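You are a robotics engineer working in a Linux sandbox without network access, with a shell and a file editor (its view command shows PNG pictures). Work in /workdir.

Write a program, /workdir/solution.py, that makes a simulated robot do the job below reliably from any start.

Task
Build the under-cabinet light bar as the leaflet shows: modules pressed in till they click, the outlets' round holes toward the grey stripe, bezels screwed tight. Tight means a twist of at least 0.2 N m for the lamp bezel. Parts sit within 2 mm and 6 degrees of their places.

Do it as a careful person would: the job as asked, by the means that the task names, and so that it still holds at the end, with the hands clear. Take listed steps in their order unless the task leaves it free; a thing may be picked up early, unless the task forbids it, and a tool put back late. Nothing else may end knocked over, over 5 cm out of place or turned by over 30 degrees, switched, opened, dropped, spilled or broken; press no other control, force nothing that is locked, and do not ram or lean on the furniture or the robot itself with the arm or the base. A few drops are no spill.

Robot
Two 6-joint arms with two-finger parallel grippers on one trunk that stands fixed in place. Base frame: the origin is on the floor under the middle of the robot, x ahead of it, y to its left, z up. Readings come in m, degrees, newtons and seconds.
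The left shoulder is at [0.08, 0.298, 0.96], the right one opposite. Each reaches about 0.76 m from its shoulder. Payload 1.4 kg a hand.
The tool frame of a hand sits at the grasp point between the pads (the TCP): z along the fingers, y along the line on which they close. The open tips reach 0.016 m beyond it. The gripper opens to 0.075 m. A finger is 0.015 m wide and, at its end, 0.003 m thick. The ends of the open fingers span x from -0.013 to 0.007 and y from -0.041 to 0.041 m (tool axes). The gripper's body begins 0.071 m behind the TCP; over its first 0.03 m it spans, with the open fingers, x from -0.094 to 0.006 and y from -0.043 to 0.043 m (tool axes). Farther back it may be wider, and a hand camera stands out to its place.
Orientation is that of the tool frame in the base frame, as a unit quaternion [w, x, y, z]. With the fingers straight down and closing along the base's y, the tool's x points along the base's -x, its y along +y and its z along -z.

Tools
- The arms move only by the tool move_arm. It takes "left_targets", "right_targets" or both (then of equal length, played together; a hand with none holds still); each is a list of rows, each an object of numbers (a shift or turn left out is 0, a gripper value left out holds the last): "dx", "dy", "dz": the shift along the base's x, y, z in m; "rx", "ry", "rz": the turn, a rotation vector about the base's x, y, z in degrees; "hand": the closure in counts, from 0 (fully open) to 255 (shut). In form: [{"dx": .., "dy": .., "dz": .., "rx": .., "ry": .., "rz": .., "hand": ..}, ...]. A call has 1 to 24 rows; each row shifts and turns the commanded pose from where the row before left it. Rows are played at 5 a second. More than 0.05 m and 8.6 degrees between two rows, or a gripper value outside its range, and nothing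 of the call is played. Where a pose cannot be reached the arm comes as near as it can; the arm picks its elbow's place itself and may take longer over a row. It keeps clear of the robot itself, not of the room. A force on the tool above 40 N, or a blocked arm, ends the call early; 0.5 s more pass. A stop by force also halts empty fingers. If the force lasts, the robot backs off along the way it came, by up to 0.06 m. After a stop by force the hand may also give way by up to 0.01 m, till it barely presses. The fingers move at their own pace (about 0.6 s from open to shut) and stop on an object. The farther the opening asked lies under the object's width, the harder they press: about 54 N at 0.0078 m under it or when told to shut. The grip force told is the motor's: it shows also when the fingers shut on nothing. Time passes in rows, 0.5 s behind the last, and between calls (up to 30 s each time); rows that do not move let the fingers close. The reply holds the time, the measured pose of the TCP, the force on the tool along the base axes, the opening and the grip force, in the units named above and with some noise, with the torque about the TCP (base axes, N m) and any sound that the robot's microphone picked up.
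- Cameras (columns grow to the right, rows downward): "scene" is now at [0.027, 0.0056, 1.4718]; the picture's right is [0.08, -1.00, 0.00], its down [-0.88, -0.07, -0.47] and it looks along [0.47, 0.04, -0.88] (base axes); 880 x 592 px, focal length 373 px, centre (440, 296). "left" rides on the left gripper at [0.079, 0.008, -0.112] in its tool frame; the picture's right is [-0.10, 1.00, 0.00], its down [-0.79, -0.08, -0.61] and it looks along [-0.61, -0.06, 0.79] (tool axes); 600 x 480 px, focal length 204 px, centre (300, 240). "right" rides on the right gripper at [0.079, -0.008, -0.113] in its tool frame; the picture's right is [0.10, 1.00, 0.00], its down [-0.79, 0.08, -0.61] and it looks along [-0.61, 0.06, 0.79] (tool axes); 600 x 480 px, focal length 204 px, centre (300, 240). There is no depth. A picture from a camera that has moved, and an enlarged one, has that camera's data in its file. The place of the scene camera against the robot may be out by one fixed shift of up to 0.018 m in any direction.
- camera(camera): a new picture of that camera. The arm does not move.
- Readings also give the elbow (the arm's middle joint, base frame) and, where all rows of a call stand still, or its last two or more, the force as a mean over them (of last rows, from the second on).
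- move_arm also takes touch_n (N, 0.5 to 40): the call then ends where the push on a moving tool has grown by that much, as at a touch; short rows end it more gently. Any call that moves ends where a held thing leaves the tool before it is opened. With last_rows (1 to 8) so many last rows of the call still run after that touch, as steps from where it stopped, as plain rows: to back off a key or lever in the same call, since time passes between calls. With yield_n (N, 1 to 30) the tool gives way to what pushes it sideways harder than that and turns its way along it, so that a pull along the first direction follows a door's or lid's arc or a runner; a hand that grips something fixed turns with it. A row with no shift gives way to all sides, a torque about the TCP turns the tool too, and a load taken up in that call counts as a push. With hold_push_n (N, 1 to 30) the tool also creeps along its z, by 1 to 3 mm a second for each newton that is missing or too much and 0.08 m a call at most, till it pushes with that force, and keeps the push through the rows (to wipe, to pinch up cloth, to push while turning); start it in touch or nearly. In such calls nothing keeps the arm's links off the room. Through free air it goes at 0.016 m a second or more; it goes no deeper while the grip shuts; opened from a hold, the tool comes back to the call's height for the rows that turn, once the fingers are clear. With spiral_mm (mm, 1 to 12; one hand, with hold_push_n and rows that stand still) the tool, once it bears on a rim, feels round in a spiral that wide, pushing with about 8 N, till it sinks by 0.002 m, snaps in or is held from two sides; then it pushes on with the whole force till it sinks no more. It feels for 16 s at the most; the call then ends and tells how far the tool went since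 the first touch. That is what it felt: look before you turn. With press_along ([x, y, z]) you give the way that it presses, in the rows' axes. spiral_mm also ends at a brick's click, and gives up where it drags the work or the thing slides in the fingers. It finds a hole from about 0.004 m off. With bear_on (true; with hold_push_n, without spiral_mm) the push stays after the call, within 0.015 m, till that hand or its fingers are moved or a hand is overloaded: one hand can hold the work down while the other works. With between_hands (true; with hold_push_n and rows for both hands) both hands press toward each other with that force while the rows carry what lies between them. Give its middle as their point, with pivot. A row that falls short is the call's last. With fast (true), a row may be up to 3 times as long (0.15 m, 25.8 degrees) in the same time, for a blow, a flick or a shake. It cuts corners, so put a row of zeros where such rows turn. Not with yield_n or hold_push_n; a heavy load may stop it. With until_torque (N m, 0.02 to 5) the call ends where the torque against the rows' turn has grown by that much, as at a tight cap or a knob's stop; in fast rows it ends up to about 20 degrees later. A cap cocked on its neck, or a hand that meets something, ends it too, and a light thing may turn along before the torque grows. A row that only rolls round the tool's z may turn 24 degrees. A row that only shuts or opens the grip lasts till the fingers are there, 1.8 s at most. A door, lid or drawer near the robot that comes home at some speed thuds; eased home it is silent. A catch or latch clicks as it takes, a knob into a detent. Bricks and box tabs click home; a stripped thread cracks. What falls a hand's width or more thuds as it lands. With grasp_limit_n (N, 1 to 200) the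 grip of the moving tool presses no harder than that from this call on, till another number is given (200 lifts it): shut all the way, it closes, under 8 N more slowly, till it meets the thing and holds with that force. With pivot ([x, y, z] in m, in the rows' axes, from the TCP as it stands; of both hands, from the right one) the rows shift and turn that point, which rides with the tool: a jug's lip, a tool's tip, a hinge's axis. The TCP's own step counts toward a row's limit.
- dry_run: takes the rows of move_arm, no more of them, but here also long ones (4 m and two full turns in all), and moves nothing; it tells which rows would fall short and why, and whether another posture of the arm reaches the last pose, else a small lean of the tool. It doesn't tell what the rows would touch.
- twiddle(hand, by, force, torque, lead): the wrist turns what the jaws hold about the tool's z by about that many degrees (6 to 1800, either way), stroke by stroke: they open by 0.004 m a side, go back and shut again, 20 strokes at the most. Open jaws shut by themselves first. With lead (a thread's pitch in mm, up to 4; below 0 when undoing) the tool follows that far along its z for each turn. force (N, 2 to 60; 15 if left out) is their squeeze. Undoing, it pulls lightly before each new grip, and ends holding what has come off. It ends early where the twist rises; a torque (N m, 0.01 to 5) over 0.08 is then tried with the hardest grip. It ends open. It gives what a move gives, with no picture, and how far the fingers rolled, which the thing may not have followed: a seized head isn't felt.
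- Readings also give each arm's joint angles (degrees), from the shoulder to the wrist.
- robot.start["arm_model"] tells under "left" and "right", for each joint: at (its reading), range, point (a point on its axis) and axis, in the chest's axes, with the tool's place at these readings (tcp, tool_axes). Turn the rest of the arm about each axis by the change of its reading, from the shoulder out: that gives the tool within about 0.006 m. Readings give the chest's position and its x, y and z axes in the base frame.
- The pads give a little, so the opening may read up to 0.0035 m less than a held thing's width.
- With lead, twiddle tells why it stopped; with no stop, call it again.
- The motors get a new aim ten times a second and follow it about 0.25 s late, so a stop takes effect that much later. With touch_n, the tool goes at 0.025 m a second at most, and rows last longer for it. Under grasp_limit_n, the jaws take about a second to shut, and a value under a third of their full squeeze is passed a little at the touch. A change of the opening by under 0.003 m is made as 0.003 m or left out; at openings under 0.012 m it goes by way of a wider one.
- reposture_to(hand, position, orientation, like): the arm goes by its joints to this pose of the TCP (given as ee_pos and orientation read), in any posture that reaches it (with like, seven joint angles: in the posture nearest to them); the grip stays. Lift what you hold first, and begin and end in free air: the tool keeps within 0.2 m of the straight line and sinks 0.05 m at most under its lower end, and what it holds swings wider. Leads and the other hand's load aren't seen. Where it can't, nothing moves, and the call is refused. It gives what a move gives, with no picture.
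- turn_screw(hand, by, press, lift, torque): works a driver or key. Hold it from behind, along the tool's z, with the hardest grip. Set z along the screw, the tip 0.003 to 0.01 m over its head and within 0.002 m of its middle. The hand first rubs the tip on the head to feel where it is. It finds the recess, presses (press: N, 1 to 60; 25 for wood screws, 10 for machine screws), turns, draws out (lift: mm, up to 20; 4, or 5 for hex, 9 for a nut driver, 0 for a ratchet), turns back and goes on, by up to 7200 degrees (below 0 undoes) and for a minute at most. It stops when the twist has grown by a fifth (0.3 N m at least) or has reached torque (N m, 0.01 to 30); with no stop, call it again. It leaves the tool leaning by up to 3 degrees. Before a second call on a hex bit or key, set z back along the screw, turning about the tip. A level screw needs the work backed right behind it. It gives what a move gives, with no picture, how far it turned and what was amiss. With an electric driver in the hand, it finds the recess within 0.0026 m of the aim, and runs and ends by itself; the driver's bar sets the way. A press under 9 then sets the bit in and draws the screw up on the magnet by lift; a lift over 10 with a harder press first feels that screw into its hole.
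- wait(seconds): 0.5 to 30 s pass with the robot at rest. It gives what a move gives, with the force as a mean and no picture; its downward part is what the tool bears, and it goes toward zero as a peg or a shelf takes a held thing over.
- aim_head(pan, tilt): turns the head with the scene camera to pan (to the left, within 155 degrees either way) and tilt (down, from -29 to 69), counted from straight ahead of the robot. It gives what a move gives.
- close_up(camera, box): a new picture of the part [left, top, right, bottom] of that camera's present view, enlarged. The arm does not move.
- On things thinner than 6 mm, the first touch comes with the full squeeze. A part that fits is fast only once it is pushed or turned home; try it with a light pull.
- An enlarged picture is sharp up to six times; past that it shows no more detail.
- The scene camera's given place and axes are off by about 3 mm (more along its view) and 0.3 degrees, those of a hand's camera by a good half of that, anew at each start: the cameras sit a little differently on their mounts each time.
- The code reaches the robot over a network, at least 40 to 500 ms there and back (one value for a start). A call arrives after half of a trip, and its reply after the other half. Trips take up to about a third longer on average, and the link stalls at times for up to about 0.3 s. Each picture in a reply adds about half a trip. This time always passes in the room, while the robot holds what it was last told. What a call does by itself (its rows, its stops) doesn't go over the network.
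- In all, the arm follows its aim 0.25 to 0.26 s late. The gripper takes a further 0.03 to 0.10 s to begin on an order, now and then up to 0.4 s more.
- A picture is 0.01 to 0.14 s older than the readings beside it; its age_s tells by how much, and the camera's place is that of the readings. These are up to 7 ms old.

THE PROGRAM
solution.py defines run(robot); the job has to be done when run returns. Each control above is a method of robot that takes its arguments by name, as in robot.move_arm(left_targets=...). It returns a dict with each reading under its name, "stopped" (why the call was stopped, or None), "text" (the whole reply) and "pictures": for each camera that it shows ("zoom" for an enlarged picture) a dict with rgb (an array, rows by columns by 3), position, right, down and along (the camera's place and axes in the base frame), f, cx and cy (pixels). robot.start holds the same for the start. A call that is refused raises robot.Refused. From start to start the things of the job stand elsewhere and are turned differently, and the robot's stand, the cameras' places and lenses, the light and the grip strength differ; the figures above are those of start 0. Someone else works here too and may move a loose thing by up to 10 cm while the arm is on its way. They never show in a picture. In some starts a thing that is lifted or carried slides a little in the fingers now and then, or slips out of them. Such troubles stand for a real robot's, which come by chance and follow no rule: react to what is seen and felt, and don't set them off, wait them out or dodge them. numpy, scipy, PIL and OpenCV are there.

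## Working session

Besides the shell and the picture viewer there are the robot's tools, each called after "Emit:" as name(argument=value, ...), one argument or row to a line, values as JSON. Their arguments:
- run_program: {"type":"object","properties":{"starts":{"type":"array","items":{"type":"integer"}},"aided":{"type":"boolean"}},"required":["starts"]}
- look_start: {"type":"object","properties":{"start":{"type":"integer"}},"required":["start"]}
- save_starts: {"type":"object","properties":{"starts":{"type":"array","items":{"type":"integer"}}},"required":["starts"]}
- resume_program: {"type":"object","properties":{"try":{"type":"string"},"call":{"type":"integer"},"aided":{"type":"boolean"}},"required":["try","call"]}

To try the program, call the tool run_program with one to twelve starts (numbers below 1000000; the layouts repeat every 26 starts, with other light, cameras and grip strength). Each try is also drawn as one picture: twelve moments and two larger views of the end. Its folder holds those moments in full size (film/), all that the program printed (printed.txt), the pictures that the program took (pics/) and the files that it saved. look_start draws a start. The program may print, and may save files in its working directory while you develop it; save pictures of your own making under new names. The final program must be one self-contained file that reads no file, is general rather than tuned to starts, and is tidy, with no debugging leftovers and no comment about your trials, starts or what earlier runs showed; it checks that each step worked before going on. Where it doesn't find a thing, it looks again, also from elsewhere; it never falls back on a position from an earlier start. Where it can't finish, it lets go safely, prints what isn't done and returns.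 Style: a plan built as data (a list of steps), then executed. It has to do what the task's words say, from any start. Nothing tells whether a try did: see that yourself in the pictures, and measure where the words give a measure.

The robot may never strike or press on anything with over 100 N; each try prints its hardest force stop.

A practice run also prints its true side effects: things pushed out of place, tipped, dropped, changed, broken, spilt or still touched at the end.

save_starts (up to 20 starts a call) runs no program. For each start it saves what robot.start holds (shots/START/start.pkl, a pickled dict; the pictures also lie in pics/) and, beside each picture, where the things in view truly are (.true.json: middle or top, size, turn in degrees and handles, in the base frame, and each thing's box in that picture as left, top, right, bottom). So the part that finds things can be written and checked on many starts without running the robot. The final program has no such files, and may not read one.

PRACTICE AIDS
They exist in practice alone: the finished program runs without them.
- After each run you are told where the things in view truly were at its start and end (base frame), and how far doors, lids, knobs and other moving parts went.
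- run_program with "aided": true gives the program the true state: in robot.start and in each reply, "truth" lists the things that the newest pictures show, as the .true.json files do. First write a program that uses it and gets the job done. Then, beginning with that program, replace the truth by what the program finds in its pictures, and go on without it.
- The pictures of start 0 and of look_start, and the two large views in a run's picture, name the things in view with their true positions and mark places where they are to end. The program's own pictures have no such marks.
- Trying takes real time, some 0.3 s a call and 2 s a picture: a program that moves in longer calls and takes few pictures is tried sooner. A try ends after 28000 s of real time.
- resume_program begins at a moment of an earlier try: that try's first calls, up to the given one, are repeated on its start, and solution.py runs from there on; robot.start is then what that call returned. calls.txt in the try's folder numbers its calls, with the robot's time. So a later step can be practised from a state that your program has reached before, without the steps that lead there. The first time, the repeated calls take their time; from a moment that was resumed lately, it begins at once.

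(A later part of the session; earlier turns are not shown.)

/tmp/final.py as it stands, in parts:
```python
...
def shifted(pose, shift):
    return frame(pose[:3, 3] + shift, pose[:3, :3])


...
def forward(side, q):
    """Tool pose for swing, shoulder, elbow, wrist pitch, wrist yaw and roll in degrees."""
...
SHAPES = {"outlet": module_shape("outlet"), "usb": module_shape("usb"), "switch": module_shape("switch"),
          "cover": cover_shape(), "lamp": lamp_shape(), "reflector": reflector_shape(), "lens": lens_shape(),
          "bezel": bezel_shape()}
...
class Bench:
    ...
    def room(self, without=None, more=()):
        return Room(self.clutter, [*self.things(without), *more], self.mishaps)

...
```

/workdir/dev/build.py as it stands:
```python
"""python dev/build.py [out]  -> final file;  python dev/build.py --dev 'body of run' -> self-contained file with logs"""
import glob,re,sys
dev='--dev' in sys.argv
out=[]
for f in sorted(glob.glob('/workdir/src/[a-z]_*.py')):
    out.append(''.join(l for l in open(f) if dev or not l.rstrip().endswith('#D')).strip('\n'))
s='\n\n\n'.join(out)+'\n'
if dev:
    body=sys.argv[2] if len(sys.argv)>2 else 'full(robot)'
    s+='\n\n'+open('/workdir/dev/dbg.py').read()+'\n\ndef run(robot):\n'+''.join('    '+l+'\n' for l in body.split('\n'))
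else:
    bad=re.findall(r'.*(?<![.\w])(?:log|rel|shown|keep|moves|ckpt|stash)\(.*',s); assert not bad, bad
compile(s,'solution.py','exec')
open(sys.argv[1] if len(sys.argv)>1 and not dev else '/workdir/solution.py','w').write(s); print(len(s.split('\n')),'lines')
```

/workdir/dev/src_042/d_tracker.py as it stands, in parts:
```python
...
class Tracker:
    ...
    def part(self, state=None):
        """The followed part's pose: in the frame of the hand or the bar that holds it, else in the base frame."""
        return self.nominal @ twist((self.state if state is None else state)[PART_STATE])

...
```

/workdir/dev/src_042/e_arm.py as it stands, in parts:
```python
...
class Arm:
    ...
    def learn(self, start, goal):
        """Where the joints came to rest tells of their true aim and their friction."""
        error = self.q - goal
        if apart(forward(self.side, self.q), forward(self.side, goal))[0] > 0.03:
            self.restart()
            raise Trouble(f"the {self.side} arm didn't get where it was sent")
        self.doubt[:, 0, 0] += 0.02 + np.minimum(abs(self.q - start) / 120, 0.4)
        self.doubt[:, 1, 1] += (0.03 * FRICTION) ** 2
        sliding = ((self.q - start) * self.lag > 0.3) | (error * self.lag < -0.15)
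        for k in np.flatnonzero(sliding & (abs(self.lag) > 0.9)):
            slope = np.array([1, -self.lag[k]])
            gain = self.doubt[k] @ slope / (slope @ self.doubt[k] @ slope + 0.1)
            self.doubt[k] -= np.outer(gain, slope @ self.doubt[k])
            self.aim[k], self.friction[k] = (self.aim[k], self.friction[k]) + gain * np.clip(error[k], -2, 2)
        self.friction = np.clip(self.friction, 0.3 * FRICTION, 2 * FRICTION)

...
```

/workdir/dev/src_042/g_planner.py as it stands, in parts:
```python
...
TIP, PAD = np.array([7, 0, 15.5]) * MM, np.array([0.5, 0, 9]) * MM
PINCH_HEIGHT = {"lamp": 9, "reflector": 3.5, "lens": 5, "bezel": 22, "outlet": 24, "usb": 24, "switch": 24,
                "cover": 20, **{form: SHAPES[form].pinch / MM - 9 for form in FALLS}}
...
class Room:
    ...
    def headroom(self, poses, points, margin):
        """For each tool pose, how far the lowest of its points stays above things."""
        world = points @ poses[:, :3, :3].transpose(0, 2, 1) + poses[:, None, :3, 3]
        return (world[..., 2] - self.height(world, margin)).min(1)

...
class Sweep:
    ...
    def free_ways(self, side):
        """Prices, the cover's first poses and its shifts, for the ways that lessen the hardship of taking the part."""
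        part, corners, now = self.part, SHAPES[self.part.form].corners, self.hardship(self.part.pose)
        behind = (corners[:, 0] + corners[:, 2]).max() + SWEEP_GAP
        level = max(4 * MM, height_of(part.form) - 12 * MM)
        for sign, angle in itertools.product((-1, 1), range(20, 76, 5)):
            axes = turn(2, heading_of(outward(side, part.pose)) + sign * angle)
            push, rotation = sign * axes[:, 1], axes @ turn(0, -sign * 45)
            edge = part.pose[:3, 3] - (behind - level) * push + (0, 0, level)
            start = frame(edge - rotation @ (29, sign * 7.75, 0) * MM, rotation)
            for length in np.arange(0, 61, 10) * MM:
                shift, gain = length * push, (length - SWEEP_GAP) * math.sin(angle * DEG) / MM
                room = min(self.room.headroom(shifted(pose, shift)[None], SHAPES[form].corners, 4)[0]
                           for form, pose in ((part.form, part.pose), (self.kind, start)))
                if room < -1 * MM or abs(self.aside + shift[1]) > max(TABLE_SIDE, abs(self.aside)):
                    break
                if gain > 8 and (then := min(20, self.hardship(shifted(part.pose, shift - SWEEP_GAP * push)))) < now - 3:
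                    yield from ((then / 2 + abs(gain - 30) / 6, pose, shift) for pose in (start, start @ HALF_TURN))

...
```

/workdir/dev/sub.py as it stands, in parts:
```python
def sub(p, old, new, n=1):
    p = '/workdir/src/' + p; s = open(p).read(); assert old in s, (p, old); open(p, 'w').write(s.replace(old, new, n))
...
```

```bash
cd /workdir; python - <<'EOF'
exec(open('/workdir/dev/sub.py').read())
sub('g_planner.py','''                room = min(self.room.headroom(shifted(pose, shift)[None], SHAPES[form].corners, 4)[0]
                           for form, pose in ((part.form, part.pose), (self.kind, start)))
''','''                room = min(self.room.headroom(shifted(pose, shift)[None], points, 5)[0]
                           for pose, points in ((part.pose, corners), (start, SHAPES[self.kind].samples[:, :3])))
''')
sub('e_arm.py','''forward(self.side, goal))[0] > 0.03:''','''forward(self.side, goal))[0] > (0.03 if goal[2] > 24 else 0.06):''')
sub('g_planner.py','"lens": 5, "bezel": 22','"lens": 4.5, "bezel": 22')
EOF
python dev/build.py /tmp/final.py && awk 'length>120 {print FILENAME": "FNR": "$0}' /tmp/final.py; cat src/c_vision.py src/d_tracker.py | head -400; sed -n 1,10p src/f_survey.py
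```

```text
2748 lines
/tmp/final.py: 1538:     return np.ptp(SHAPES[form].corners[:, int(abs(wrap(heading, 180)) < 45 or form in ONE_WAY)]) - 1.4 * MM * ("bezel" in form)
/tmp/final.py: 1636:                 if gain > 8 and (then := min(20, self.hardship(shifted(part.pose, shift - SWEEP_GAP * push)))) < now - 3:
/tmp/final.py: 1838:             yield overhead([Picture(side, enlarge(self.robot, side, *box)) for box in boxes], self.tracker.camera(whole))
/tmp/final.py: 1981:         options.append((merit * (1.1 if guess.form == part.form else 1) + 5 * (guess is part), guess.form, probe.part()))
/tmp/final.py: 2188:         """Gets a part into a hand as a step or errand needs it. Returns the arm and the best of the part's like turns."""
/tmp/final.py: 2304:         elif self.held and self.held.kind == "outlet" and facing("outlet", picture, tracker.seen(picture, "part")) < -0.4:
/tmp/final.py: 2324:         led = colours(picture, probe.seen(picture, "bar") @ upright(*base.seat[:2, 3], 0), patch((-4, 4), (-4, 4), 20.6))
/tmp/final.py: 2378:             arm.bear([(self.tool_for(way @ pose), (FEEL + 1 + rock) * DOWN) for way in ways], self.tracker.part()[:3, 3])
# ---------------------------------------------------------------- pictures

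View = collections.namedtuple("View", "camera hand")


class Picture:
    """One camera picture with the camera's place as the robot reads it."""

    def __init__(self, camera, data):
        self.camera = camera
        self.rgb = np.asarray(data["rgb"])
        self.f, self.centre = float(data["f"]), np.array([data["cx"], data["cy"]], float)
        u, _, vt = np.linalg.svd(np.array([data["right"], data["down"], data["along"]], float).T)
        self.read = frame(data["position"], u @ vt)
        self.image = cv2.GaussianBlur(self.rgb.astype(np.float32), (0, 0), 0.8)
        self.size = np.array(self.rgb.shape[1::-1])
        self.hand = None
        self._field = None

    def project(self, points):
        return self.centre + self.f * points[..., :2] / np.maximum(points[..., 2:], 1e-3)

    def inside(self, points, border=3):
        uv = self.project(points)
        return (points[..., 2] > 0.03) & ((uv > border) & (uv < self.size - border)).all(-1)

    def sample(self, uv, image=None):
        maps = (uv - 0.5).astype(np.float32).reshape(-1, uv.shape[-2], 2)
        values = cv2.remap(self.image if image is None else image, maps, None, cv2.INTER_LINEAR,
                           borderMode=cv2.BORDER_REPLICATE)
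        return values.reshape(*uv.shape[:-1], -1)

    def normals(self, points, tangents):
        along = unit(self.project(points + 1e-4 * tangents) - self.project(points))
        return np.c_[along[:, 1], -along[:, 0]]

    def field(self):
        """Edge direction (as a doubled angle) and brightness slope, both scaled to at most one."""
        if self._field is None:
            self._field = edge_field(self.image)
        return self._field

    def masked(self, mask):
        """This picture with no edges where the mask is 0."""
        other = copy.copy(self)
        other._field = self.field() * mask[..., None]
        return other

    def trace(self, points, normals, polarity, reach):
        """Pixel offsets along the normals to the likeliest edges, their strength, and the glare beside them."""
        steps = np.arange(-math.ceil(reach) - 2, math.ceil(reach) + 2.1, 0.5)
        lines = self.project(points)[:, None] + steps[:, None] * normals[:, None]
        across = normals[:, None, ::-1] * (1, -1)
        profile = sum(self.sample(lines + k * across) for k in (-1.2, 0, 1.2)) / 3
        slope = profile[:, 3:] - profile[:, :-3]
        size = np.sqrt((slope ** 2).mean(2))
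        size = np.where(slope.sum(2) * polarity[:, None] < 0, 0.1 * size, size)
        steps = steps[:-3] + 0.75
        strength = size / (size + 3 + 0.03 * profile[:, 1:-2].mean(2))
        peak = (size[:, 1:-1] >= size[:, :-2]) & (size[:, 1:-1] > size[:, 2:])
        score = peak * (strength ** 2 * size ** 0.25 * np.exp(-0.5 * (steps / reach) ** 2))[:, 1:-1]
        rows, best = np.arange(len(points)), score.argmax(1) + 1
        a, b, c = size[rows, best - 1], size[rows, best], size[rows, best + 1]
        offset = steps[best] + 0.25 * np.clip((a - c) / np.minimum(a - 2 * b + c, -1e-6), -1, 1)
        brighter = slope[rows, best].mean(1) / (profile[rows, best + 1].mean(1) + 10)
        beside = np.clip(best + np.where(brighter > 0, 6, -3), 0, profile.shape[1] - 1)
        glare = np.clip((profile[rows, beside].mean(1) - 238) / 12, 0, 1)
        offset += 0.45 * np.tanh(2 * brighter) + 0.3 * glare * np.sign(brighter)
        return offset, strength[rows, best] * peak[rows, best - 1], glare


def edge_field(image, blur=1.0):
    image = cv2.GaussianBlur(image, (0, 0), 0.7)
    gx, gy = cv2.Sobel(image, cv2.CV_32F, 1, 0) / 8, cv2.Sobel(image, cv2.CV_32F, 0, 1) / 8
    xx, yy, xy = (gx * gx).mean(2), (gy * gy).mean(2), (gx * gy).mean(2)
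    power = xx + yy + (1.5 + 0.02 * image.mean(2)) ** 2
    field = np.dstack([(xx - yy) / power, 2 * xy / power, gx.mean(2) / np.sqrt(power), gy.mean(2) / np.sqrt(power)])
    return cv2.GaussianBlur(field, (0, 0), blur)


def edge_code(normals, polarity):
    """What edge_field holds on an ideal edge."""
    x, y, signed = normals[:, 0], normals[:, 1], abs(polarity)
    return np.c_[(x * x - y * y) * (1 - signed), 2 * x * y * (1 - signed), x * polarity, y * polarity]


def visible_edges(picture, shape, pose, blockers=()):
    """A shape's edges in camera axes; pose and the blockers' poses are in camera axes too."""
    edges = shape.edges(inverse(pose)[:3, 3])
    edges[:, :3], edges[:, 3:6] = apply(pose, edges[:, :3]), edges[:, 3:6] @ pose[:3, :3].T
    edges = edges[picture.inside(edges[:, :3])]
    for other, place, margin in blockers:
        back = inverse(place)
        edges = edges[~other.hides(apply(back, edges[:, :3]), back[:3, 3], margin)]
    return edges


def shift_scores(picture, edges, shifts):
    """How well the edges lie on the picture's edges after each of the shifts (camera axes)."""
    edges = edges[::max(1, len(edges) // 150)]
    code = edge_code(picture.normals(edges[:, :3], edges[:, 3:6]), edges[:, 6]) * edges[:, 7:]
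    points = edges[None, :, :3] + shifts[:, None]
    values = picture.sample(picture.project(points), picture.field()) * picture.inside(points)[..., None]
    return np.einsum("snk,nk->s", values, code) / edges[:, 7].sum()


def peaks(scores, count, width=3):
    """Indices of the highest local maxima of an array."""
    found = np.argwhere(scores == ndimage.maximum_filter(scores, width, mode="nearest"))
    return found[np.argsort(-scores[tuple(found.T)])[:count]]
# ---------------------------------------------------------------- where things truly are

ARM_STATE = {"left": 0, "right": 21}
SCENE_STATE, BAR_STATE, PART_STATE = slice(42, 48), slice(48, 51), slice(51, 57)
SHIFT_STATE = {"left": slice(57, 60), "right": slice(60, 63)}
BACKLASH, LEAST_BEND = 0.13, 15.0
JOINT_SCATTER = 0.17
TRUEST_AT = {"left": (0.47, 0.28, 0.845), "right": (0.47, -0.28, 0.845)}
REACHES = ((2, 1.2, 0.7, 0.5), (6, 4, 3, 2, 1.2, 0.7, 0.5))


def twist(values):
    return frame(values[:3] * MM, rot(values[3:] * DEG))


def fading(side):
    return slice(ARM_STATE[side] + 15, ARM_STATE[side] + 21)


class Tracker:
    """A Kalman filter over the arms' errors, the cameras' mounts, the bar and one part (mm, degrees).

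    Each arm has six joint offsets, three sags, six mount errors, six offsets that fade as it moves,
    and a shift that about undoes the offsets in the middle of its working space.
    """

    def __init__(self):
        self.mounts = {}
        self.shape, self.holder, self.nominal = None, None, np.eye(4)
        self.built = BAR
        self.reset()

    def reset(self):
        arm_mean = np.r_[np.zeros(6), 0.4, 0.15, 2.0, np.zeros(12)]
        arm_spread = np.r_[[1.0] * 3, [2.3] * 3, 0.4, 0.4, 1.5, [1.8] * 3, [0.17] * 3, [JOINT_SCATTER] * 6]
        self.state = np.r_[arm_mean, arm_mean, np.zeros(15), 0, 0, 1, 0, 0, 1]
        root = np.diag(np.r_[arm_spread, arm_spread, [10] * 3, [0.3] * 3, 30, 30, 5, np.zeros(6), [2] * 6])
        for side, first in ARM_STATE.items():
            slopes = jacobian(side, joints(side, frame(TRUEST_AT[side], attitude(0, 0))), (0, 0, 0))[:3]
            root[SHIFT_STATE[side]] -= slopes * DEG / MM @ root[first:first + 6]
        self.cov = root @ root.T

    def offsets(self, side, q, lag, state=None):
        own = (self.state if state is None else state)[ARM_STATE[side]:]
        a, b, c = np.sin(np.cumsum(q[1:4]) * DEG)
        wrist = 0.12 * c
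        elbow = wrist + 0.48 * b
        sag = np.r_[0, own[6:9] * (elbow + 0.77 * a, elbow, wrist), 0, 0]
        return own[:6] + sag + own[15:21] - BACKLASH * lag

    def shift(self, side, true, state=None):
        """How far the tool lies from where its true joint angles put it; near full stretch it falls short."""
        shift, along = (self.state if state is None else state)[SHIFT_STATE[side]] * MM, stretch(true)
        gain = shift @ along
        return shift - along * max(0.9 * gain, -0.6 * gain) * math.exp(-(true[2] / 22) ** 2)

    def tool(self, side, q, lag, state=None):
        true = q + self.offsets(side, q, lag, state)
        return shifted(forward(side, true), self.shift(side, true, state))

    def readings(self, side, pose, lag):
        """The joint readings at which the tool truly has this pose."""
        true = np.full(6, 90.0)
        for _ in range(6):
            true = joints(side, shifted(pose, -self.shift(side, true)), LEAST_BEND)
        return true - self.offsets(side, true, lag)

    def camera(self, picture, state=None):
        state = self.state if state is None else state
        if picture.hand is None:
            return picture.read @ twist(state[SCENE_STATE])
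        side, (q, lag, _) = picture.camera, picture.hand
        return self.tool(side, q, lag, state) @ self.mount(side, state)

    def mount(self, side, state):
        return self.mounts[side] @ twist(state[ARM_STATE[side] + 9:ARM_STATE[side] + 15])

    def bar(self, state=None):
        x, y, yaw = (self.state if state is None else state)[BAR_STATE]
        return upright(x * MM, y * MM, BAR_Z, yaw)

    def part(self, state=None):
        """The followed part's pose: in the frame of the hand or the bar that holds it, else in the base frame."""
        return self.nominal @ twist((self.state if state is None else state)[PART_STATE])

    def follow(self, shape, pose, spread, holder=None):
        self.shape, self.holder, self.nominal = shape, holder, pose
        self.state[PART_STATE] = 0
        self.cov[PART_STATE], self.cov[:, PART_STATE] = 0, 0
        self.loosen(PART_STATE, spread)

    def twin(self):
        other = copy.copy(self)
        other.state, other.cov = self.state.copy(), self.cov.copy()
        return other

    def place_bar(self, pose, spread):
        self.state[BAR_STATE] = *pose[:2, 3] / MM, yaw_of(pose)
        self.cov[BAR_STATE], self.cov[:, BAR_STATE] = 0, 0
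        self.loosen(BAR_STATE, spread)

    def forget(self):
        self.follow(None, np.eye(4), np.zeros(6))

    def loosen(self, where, spread):
        self.cov[where, where] += np.diag(np.array(spread, float) ** 2)

    def arm_moved(self, side, travel):
        keep = np.ones(len(self.state))
        where = fading(side)
        keep[where] = np.exp(-(travel + min(3, 10 * travel.max())) / 20)
        self.state *= keep
        self.cov *= np.outer(keep, keep)
        self.loosen(where, JOINT_SCATTER * np.sqrt(1 - keep[where] ** 2))

    def seen(self, picture, what, state=None):
        """Pose of the bar, the part or the hand in the camera's axes."""
        state = self.state if state is None else state
        if what == "hand":
            return inverse(self.mount(picture.camera, state))
        if what == "part" and self.holder in SIDES:
            return inverse(self.mount(self.holder, state)) @ self.part(state)
        pose = inverse(self.camera(picture, state))
        if what == "bar" or self.holder == "bar":
            pose = pose @ self.bar(state)
        return pose if what == "bar" else pose @ self.part(state)

    def _slopes(self, picture, what):
        """How the pose in the camera's axes twists with each entry of the state."""
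        back = inverse(self.seen(picture, what))
        slopes = np.zeros((6, len(self.state)))
        start = ARM_STATE.get(picture.camera)
        own = np.r_[SCENE_STATE] if start is None else np.r_[start:start + 21, SHIFT_STATE[picture.camera]]
        for k in np.r_[own, BAR_STATE, PART_STATE]:
            state = self.state.copy()
            state[k] += 0.01
            change = self.seen(picture, what, state) @ back
            slopes[:, k] = np.r_[change[:3, 3], rotvec(change[:3, :3])] / 0.01
        return slopes

    def edges(self, picture, what):
        bar, blockers = self.seen(picture, "bar"), []
        if picture.hand is not None:
            blockers.append((hand_shape(picture.hand[2]), self.seen(picture, "hand"), 1.2 * MM))
        if what == "part":
            blockers.append((self.built, bar, -0.5 * MM))
            return visible_edges(picture, self.shape, self.seen(picture, "part"), blockers)
        if self.shape is not None and self.holder in (None, "bar", picture.camera):
            blockers.append((self.shape, self.seen(picture, "part"), 1.5 * MM))
        return visible_edges(picture, self.built, bar, blockers)

    def _guesses(self, picture, what, span, rolls, count):
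        """States for the best of a grid of shifts across the view, and of rolls about it."""
        edges = self.edges(picture, what)
        if len(edges) < 12:
            return []
        ray = unit(np.median(edges[:, :3], axis=0))
        middle = ray * np.median(np.linalg.norm(edges[:, :3], axis=1))
        a = unit(np.cross(ray, (0, 1, 0)))
        b = np.cross(ray, a)
        steps = np.linspace(-span, span, 2 * min(25, int(span * picture.f / middle[2] / 1.5) + 1) + 1)
        shifts = (steps[:, None, None] * a + steps[:, None] * b).reshape(-1, 3)
        scores = []
        for roll in rolls:
            rolled, spin = edges.copy(), rot(ray * roll * DEG)
            rolled[:, :3], rolled[:, 3:6] = edges[:, :3] @ spin.T, edges[:, 3:6] @ spin.T
            scores.append(shift_scores(picture, rolled, shifts).reshape(len(steps), -1))
        rows = [np.r_[a, np.cross(middle, a)], np.r_[b, np.cross(middle, b)], np.r_[0, 0, 0, ray]]
        used = 3 if len(rolls) > 1 else 2
        slopes = np.array(rows[:used]) @ self._slopes(picture, what)
        noise = np.diag(np.array([0.1 * MM, 0.1 * MM, 0.5 * DEG])[:used] ** 2)
        gain = self.cov @ slopes.T @ np.linalg.inv(slopes @ self.cov @ slopes.T + noise)
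        return [self.state + gain @ np.array([steps[i], steps[j], rolls[k] * DEG])[:used]
                for k, i, j in peaks(np.array(scores), count)]

    def _measure(self, picture, what, reach, slopes):
        edges = self.edges(picture, what)
        if len(edges) < 12:
            return None
        points = edges[:, :3]
        normals = picture.normals(points, edges[:, 3:6])
        scale = picture.f / points[:, 2]
        reach = max(1.2, reach * MM * float(np.median(scale)))
        offset, strength, glare = picture.trace(points, normals, edges[:, 6], reach)
        push = np.c_[normals, -(normals * points[:, :2]).sum(1) / points[:, 2]] * scale[:, None]
        noise = np.hypot(0.3 + 0.1 * glare, 0.1 * MM * scale)
        weight = edges[:, 7] * (1 - 0.6 * glare * (strength < 0.35))
        return (np.c_[push, np.cross(points, push)] @ slopes, offset, strength, weight, noise, reach)

    def _refine(self, pictures, what, start, reaches):
        """Draws the state onto the pictures' edges. Returns the covariance and the share of edges found."""
        slopes, identity = None, np.eye(len(start))
        for reach in reaches:
            if slopes is None or reach > 1.5:
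                slopes = [self._slopes(picture, what) for picture in pictures]
            found = [self._measure(picture, what, reach, slope) for picture, slope in zip(pictures, slopes)]
            found = [measured for measured in found if measured]
            step = np.zeros(len(start))
            for _ in range(4):
                normal, pull = 0 * identity, 0 * step
                for rows, offset, strength, weight, noise, pixels in found:
                    miss = (offset - rows @ step) / np.maximum(1.5 * noise, 0.4 * pixels)
                    weights = weight * strength ** 2 / (1 + miss ** 2) ** 2 / noise ** 2 / (1 + weight.sum() / 60)
                    normal += rows.T @ (rows * weights[:, None])
                    pull += rows.T @ (weights * offset)
                cov = np.linalg.solve(identity + self.cov @ normal, self.cov)
                step = start - self.state + cov @ (pull - normal @ (start - self.state))
            self.state = self.state + step
        hits = sum(weight @ ((abs(offset - rows @ step) < 2.2 * noise) & (strength > 0.35))
                   for rows, offset, strength, weight, noise, _ in found)
        return (cov + cov.T) / 2, hits / (8 + sum(measured[3].sum() for measured in found))

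    def _best_fit(self, pictures, what, span, rolls, enough):
        start = self.state
        guesses = self._guesses(pictures[0], what, span * MM, rolls, 3) if span else []
        best = (0.0, start, self.cov)
        order = REACHES[::-1] if what == "bar" and len(rolls) > 1 else REACHES
        for reaches, guess in itertools.product(order, guesses[:1] + [start] + guesses[1:]):
            if best[0] > enough + 0.1 * (reaches is order[0]):
                break
            self.state = guess
            cov, share = self._refine(pictures, what, start, reaches)
            if share > best[0]:
                best = (share, self.state, cov)
        return best

    def fit(self, pictures, what, span=0, rolls=(0,), least=0.5, enough=0.65):
        """Fits the bar or the part, first sought up to span (mm) from where it is expected.

        Returns the share of its edges that were found. Under the least share nothing is changed;
        with enough, other guesses aren't tried.
        """
        share, state, cov = self.twin()._best_fit(pictures, what, span, rolls, enough)
        if 0 < share < least and pictures[0].hand is not None:
            looser = self.twin()
            looser.loosen(fading(pictures[0].camera), [2 * JOINT_SCATTER] * 6)
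            share, state, cov = looser._best_fit(pictures, what, span, rolls, enough)
        if share >= least:
            self.state, self.cov = state, cov
        return share
# ---------------------------------------------------------------- the table seen from the head

AREA_X, AREA_Y = (0.16, 0.86), (-0.60, 0.60)
MAP_SCALE = 1400
OUTLINES = [("lens", 10.05, 180, ("lamp", "reflector", "lens")), ("bezel", 39, 180, ("bezel",)),
            ("outlet", 32.05, 7.5, ("outlet",)), ("cover", 29.9, 5, ("cover",))]
LEAST_MATCH = {"lamp": 0.55, "reflector": 0.38, "lens": 0.65, "bezel": 0.47, "outlet": 0.42, "cover": 0.45}
HALF_TURN = upright(0, 0, 0, 180)
```

```bash
cd /workdir; ls; python dev/build.py /tmp/final.py && awk 'length>120 {print FILENAME": "FNR": "$0}' /tmp/final.py; wc -l src/*
```

```text
dev
pics
runs
shots
solution.py
src
start0
2748 lines
/tmp/final.py: 1538:     return np.ptp(SHAPES[form].corners[:, int(abs(wrap(heading, 180)) < 45 or form in ONE_WAY)]) - 1.4 * MM * ("bezel" in form)
/tmp/final.py: 1636:                 if gain > 8 and (then := min(20, self.hardship(shifted(part.pose, shift - SWEEP_GAP * push)))) < now - 3:
/tmp/final.py: 1838:             yield overhead([Picture(side, enlarge(self.robot, side, *box)) for box in boxes], self.tracker.camera(whole))
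/tmp/final.py: 1981:         options.append((merit * (1.1 if guess.form == part.form else 1) + 5 * (guess is part), guess.form, probe.part()))
/tmp/final.py: 2188:         """Gets a part into a hand as a step or errand needs it. Returns the arm and the best of the part's like turns."""
/tmp/final.py: 2304:         elif self.held and self.held.kind == "outlet" and facing("outlet", picture, tracker.seen(picture, "part")) < -0.4:
/tmp/final.py: 2324:         led = colours(picture, probe.seen(picture, "bar") @ upright(*base.seat[:2, 3], 0), patch((-4, 4), (-4, 4), 20.6))
/tmp/final.py: 2378:             arm.bear([(self.tool_for(way @ pose), (FEEL + 1 + rock) * DOWN) for way in ways], self.tracker.part()[:3, 3])
   171 src/a_geometry.py
   354 src/b_shapes.py
   110 src/c_vision.py
   240 src/d_tracker.py
   211 src/e_arm.py
   310 src/f_survey.py
   340 src/g_planner.py
   212 src/h_bench.py
   313 src/i_handler.py
   351 src/j_fitter.py
   161 src/k_main.py
  2773 total
```

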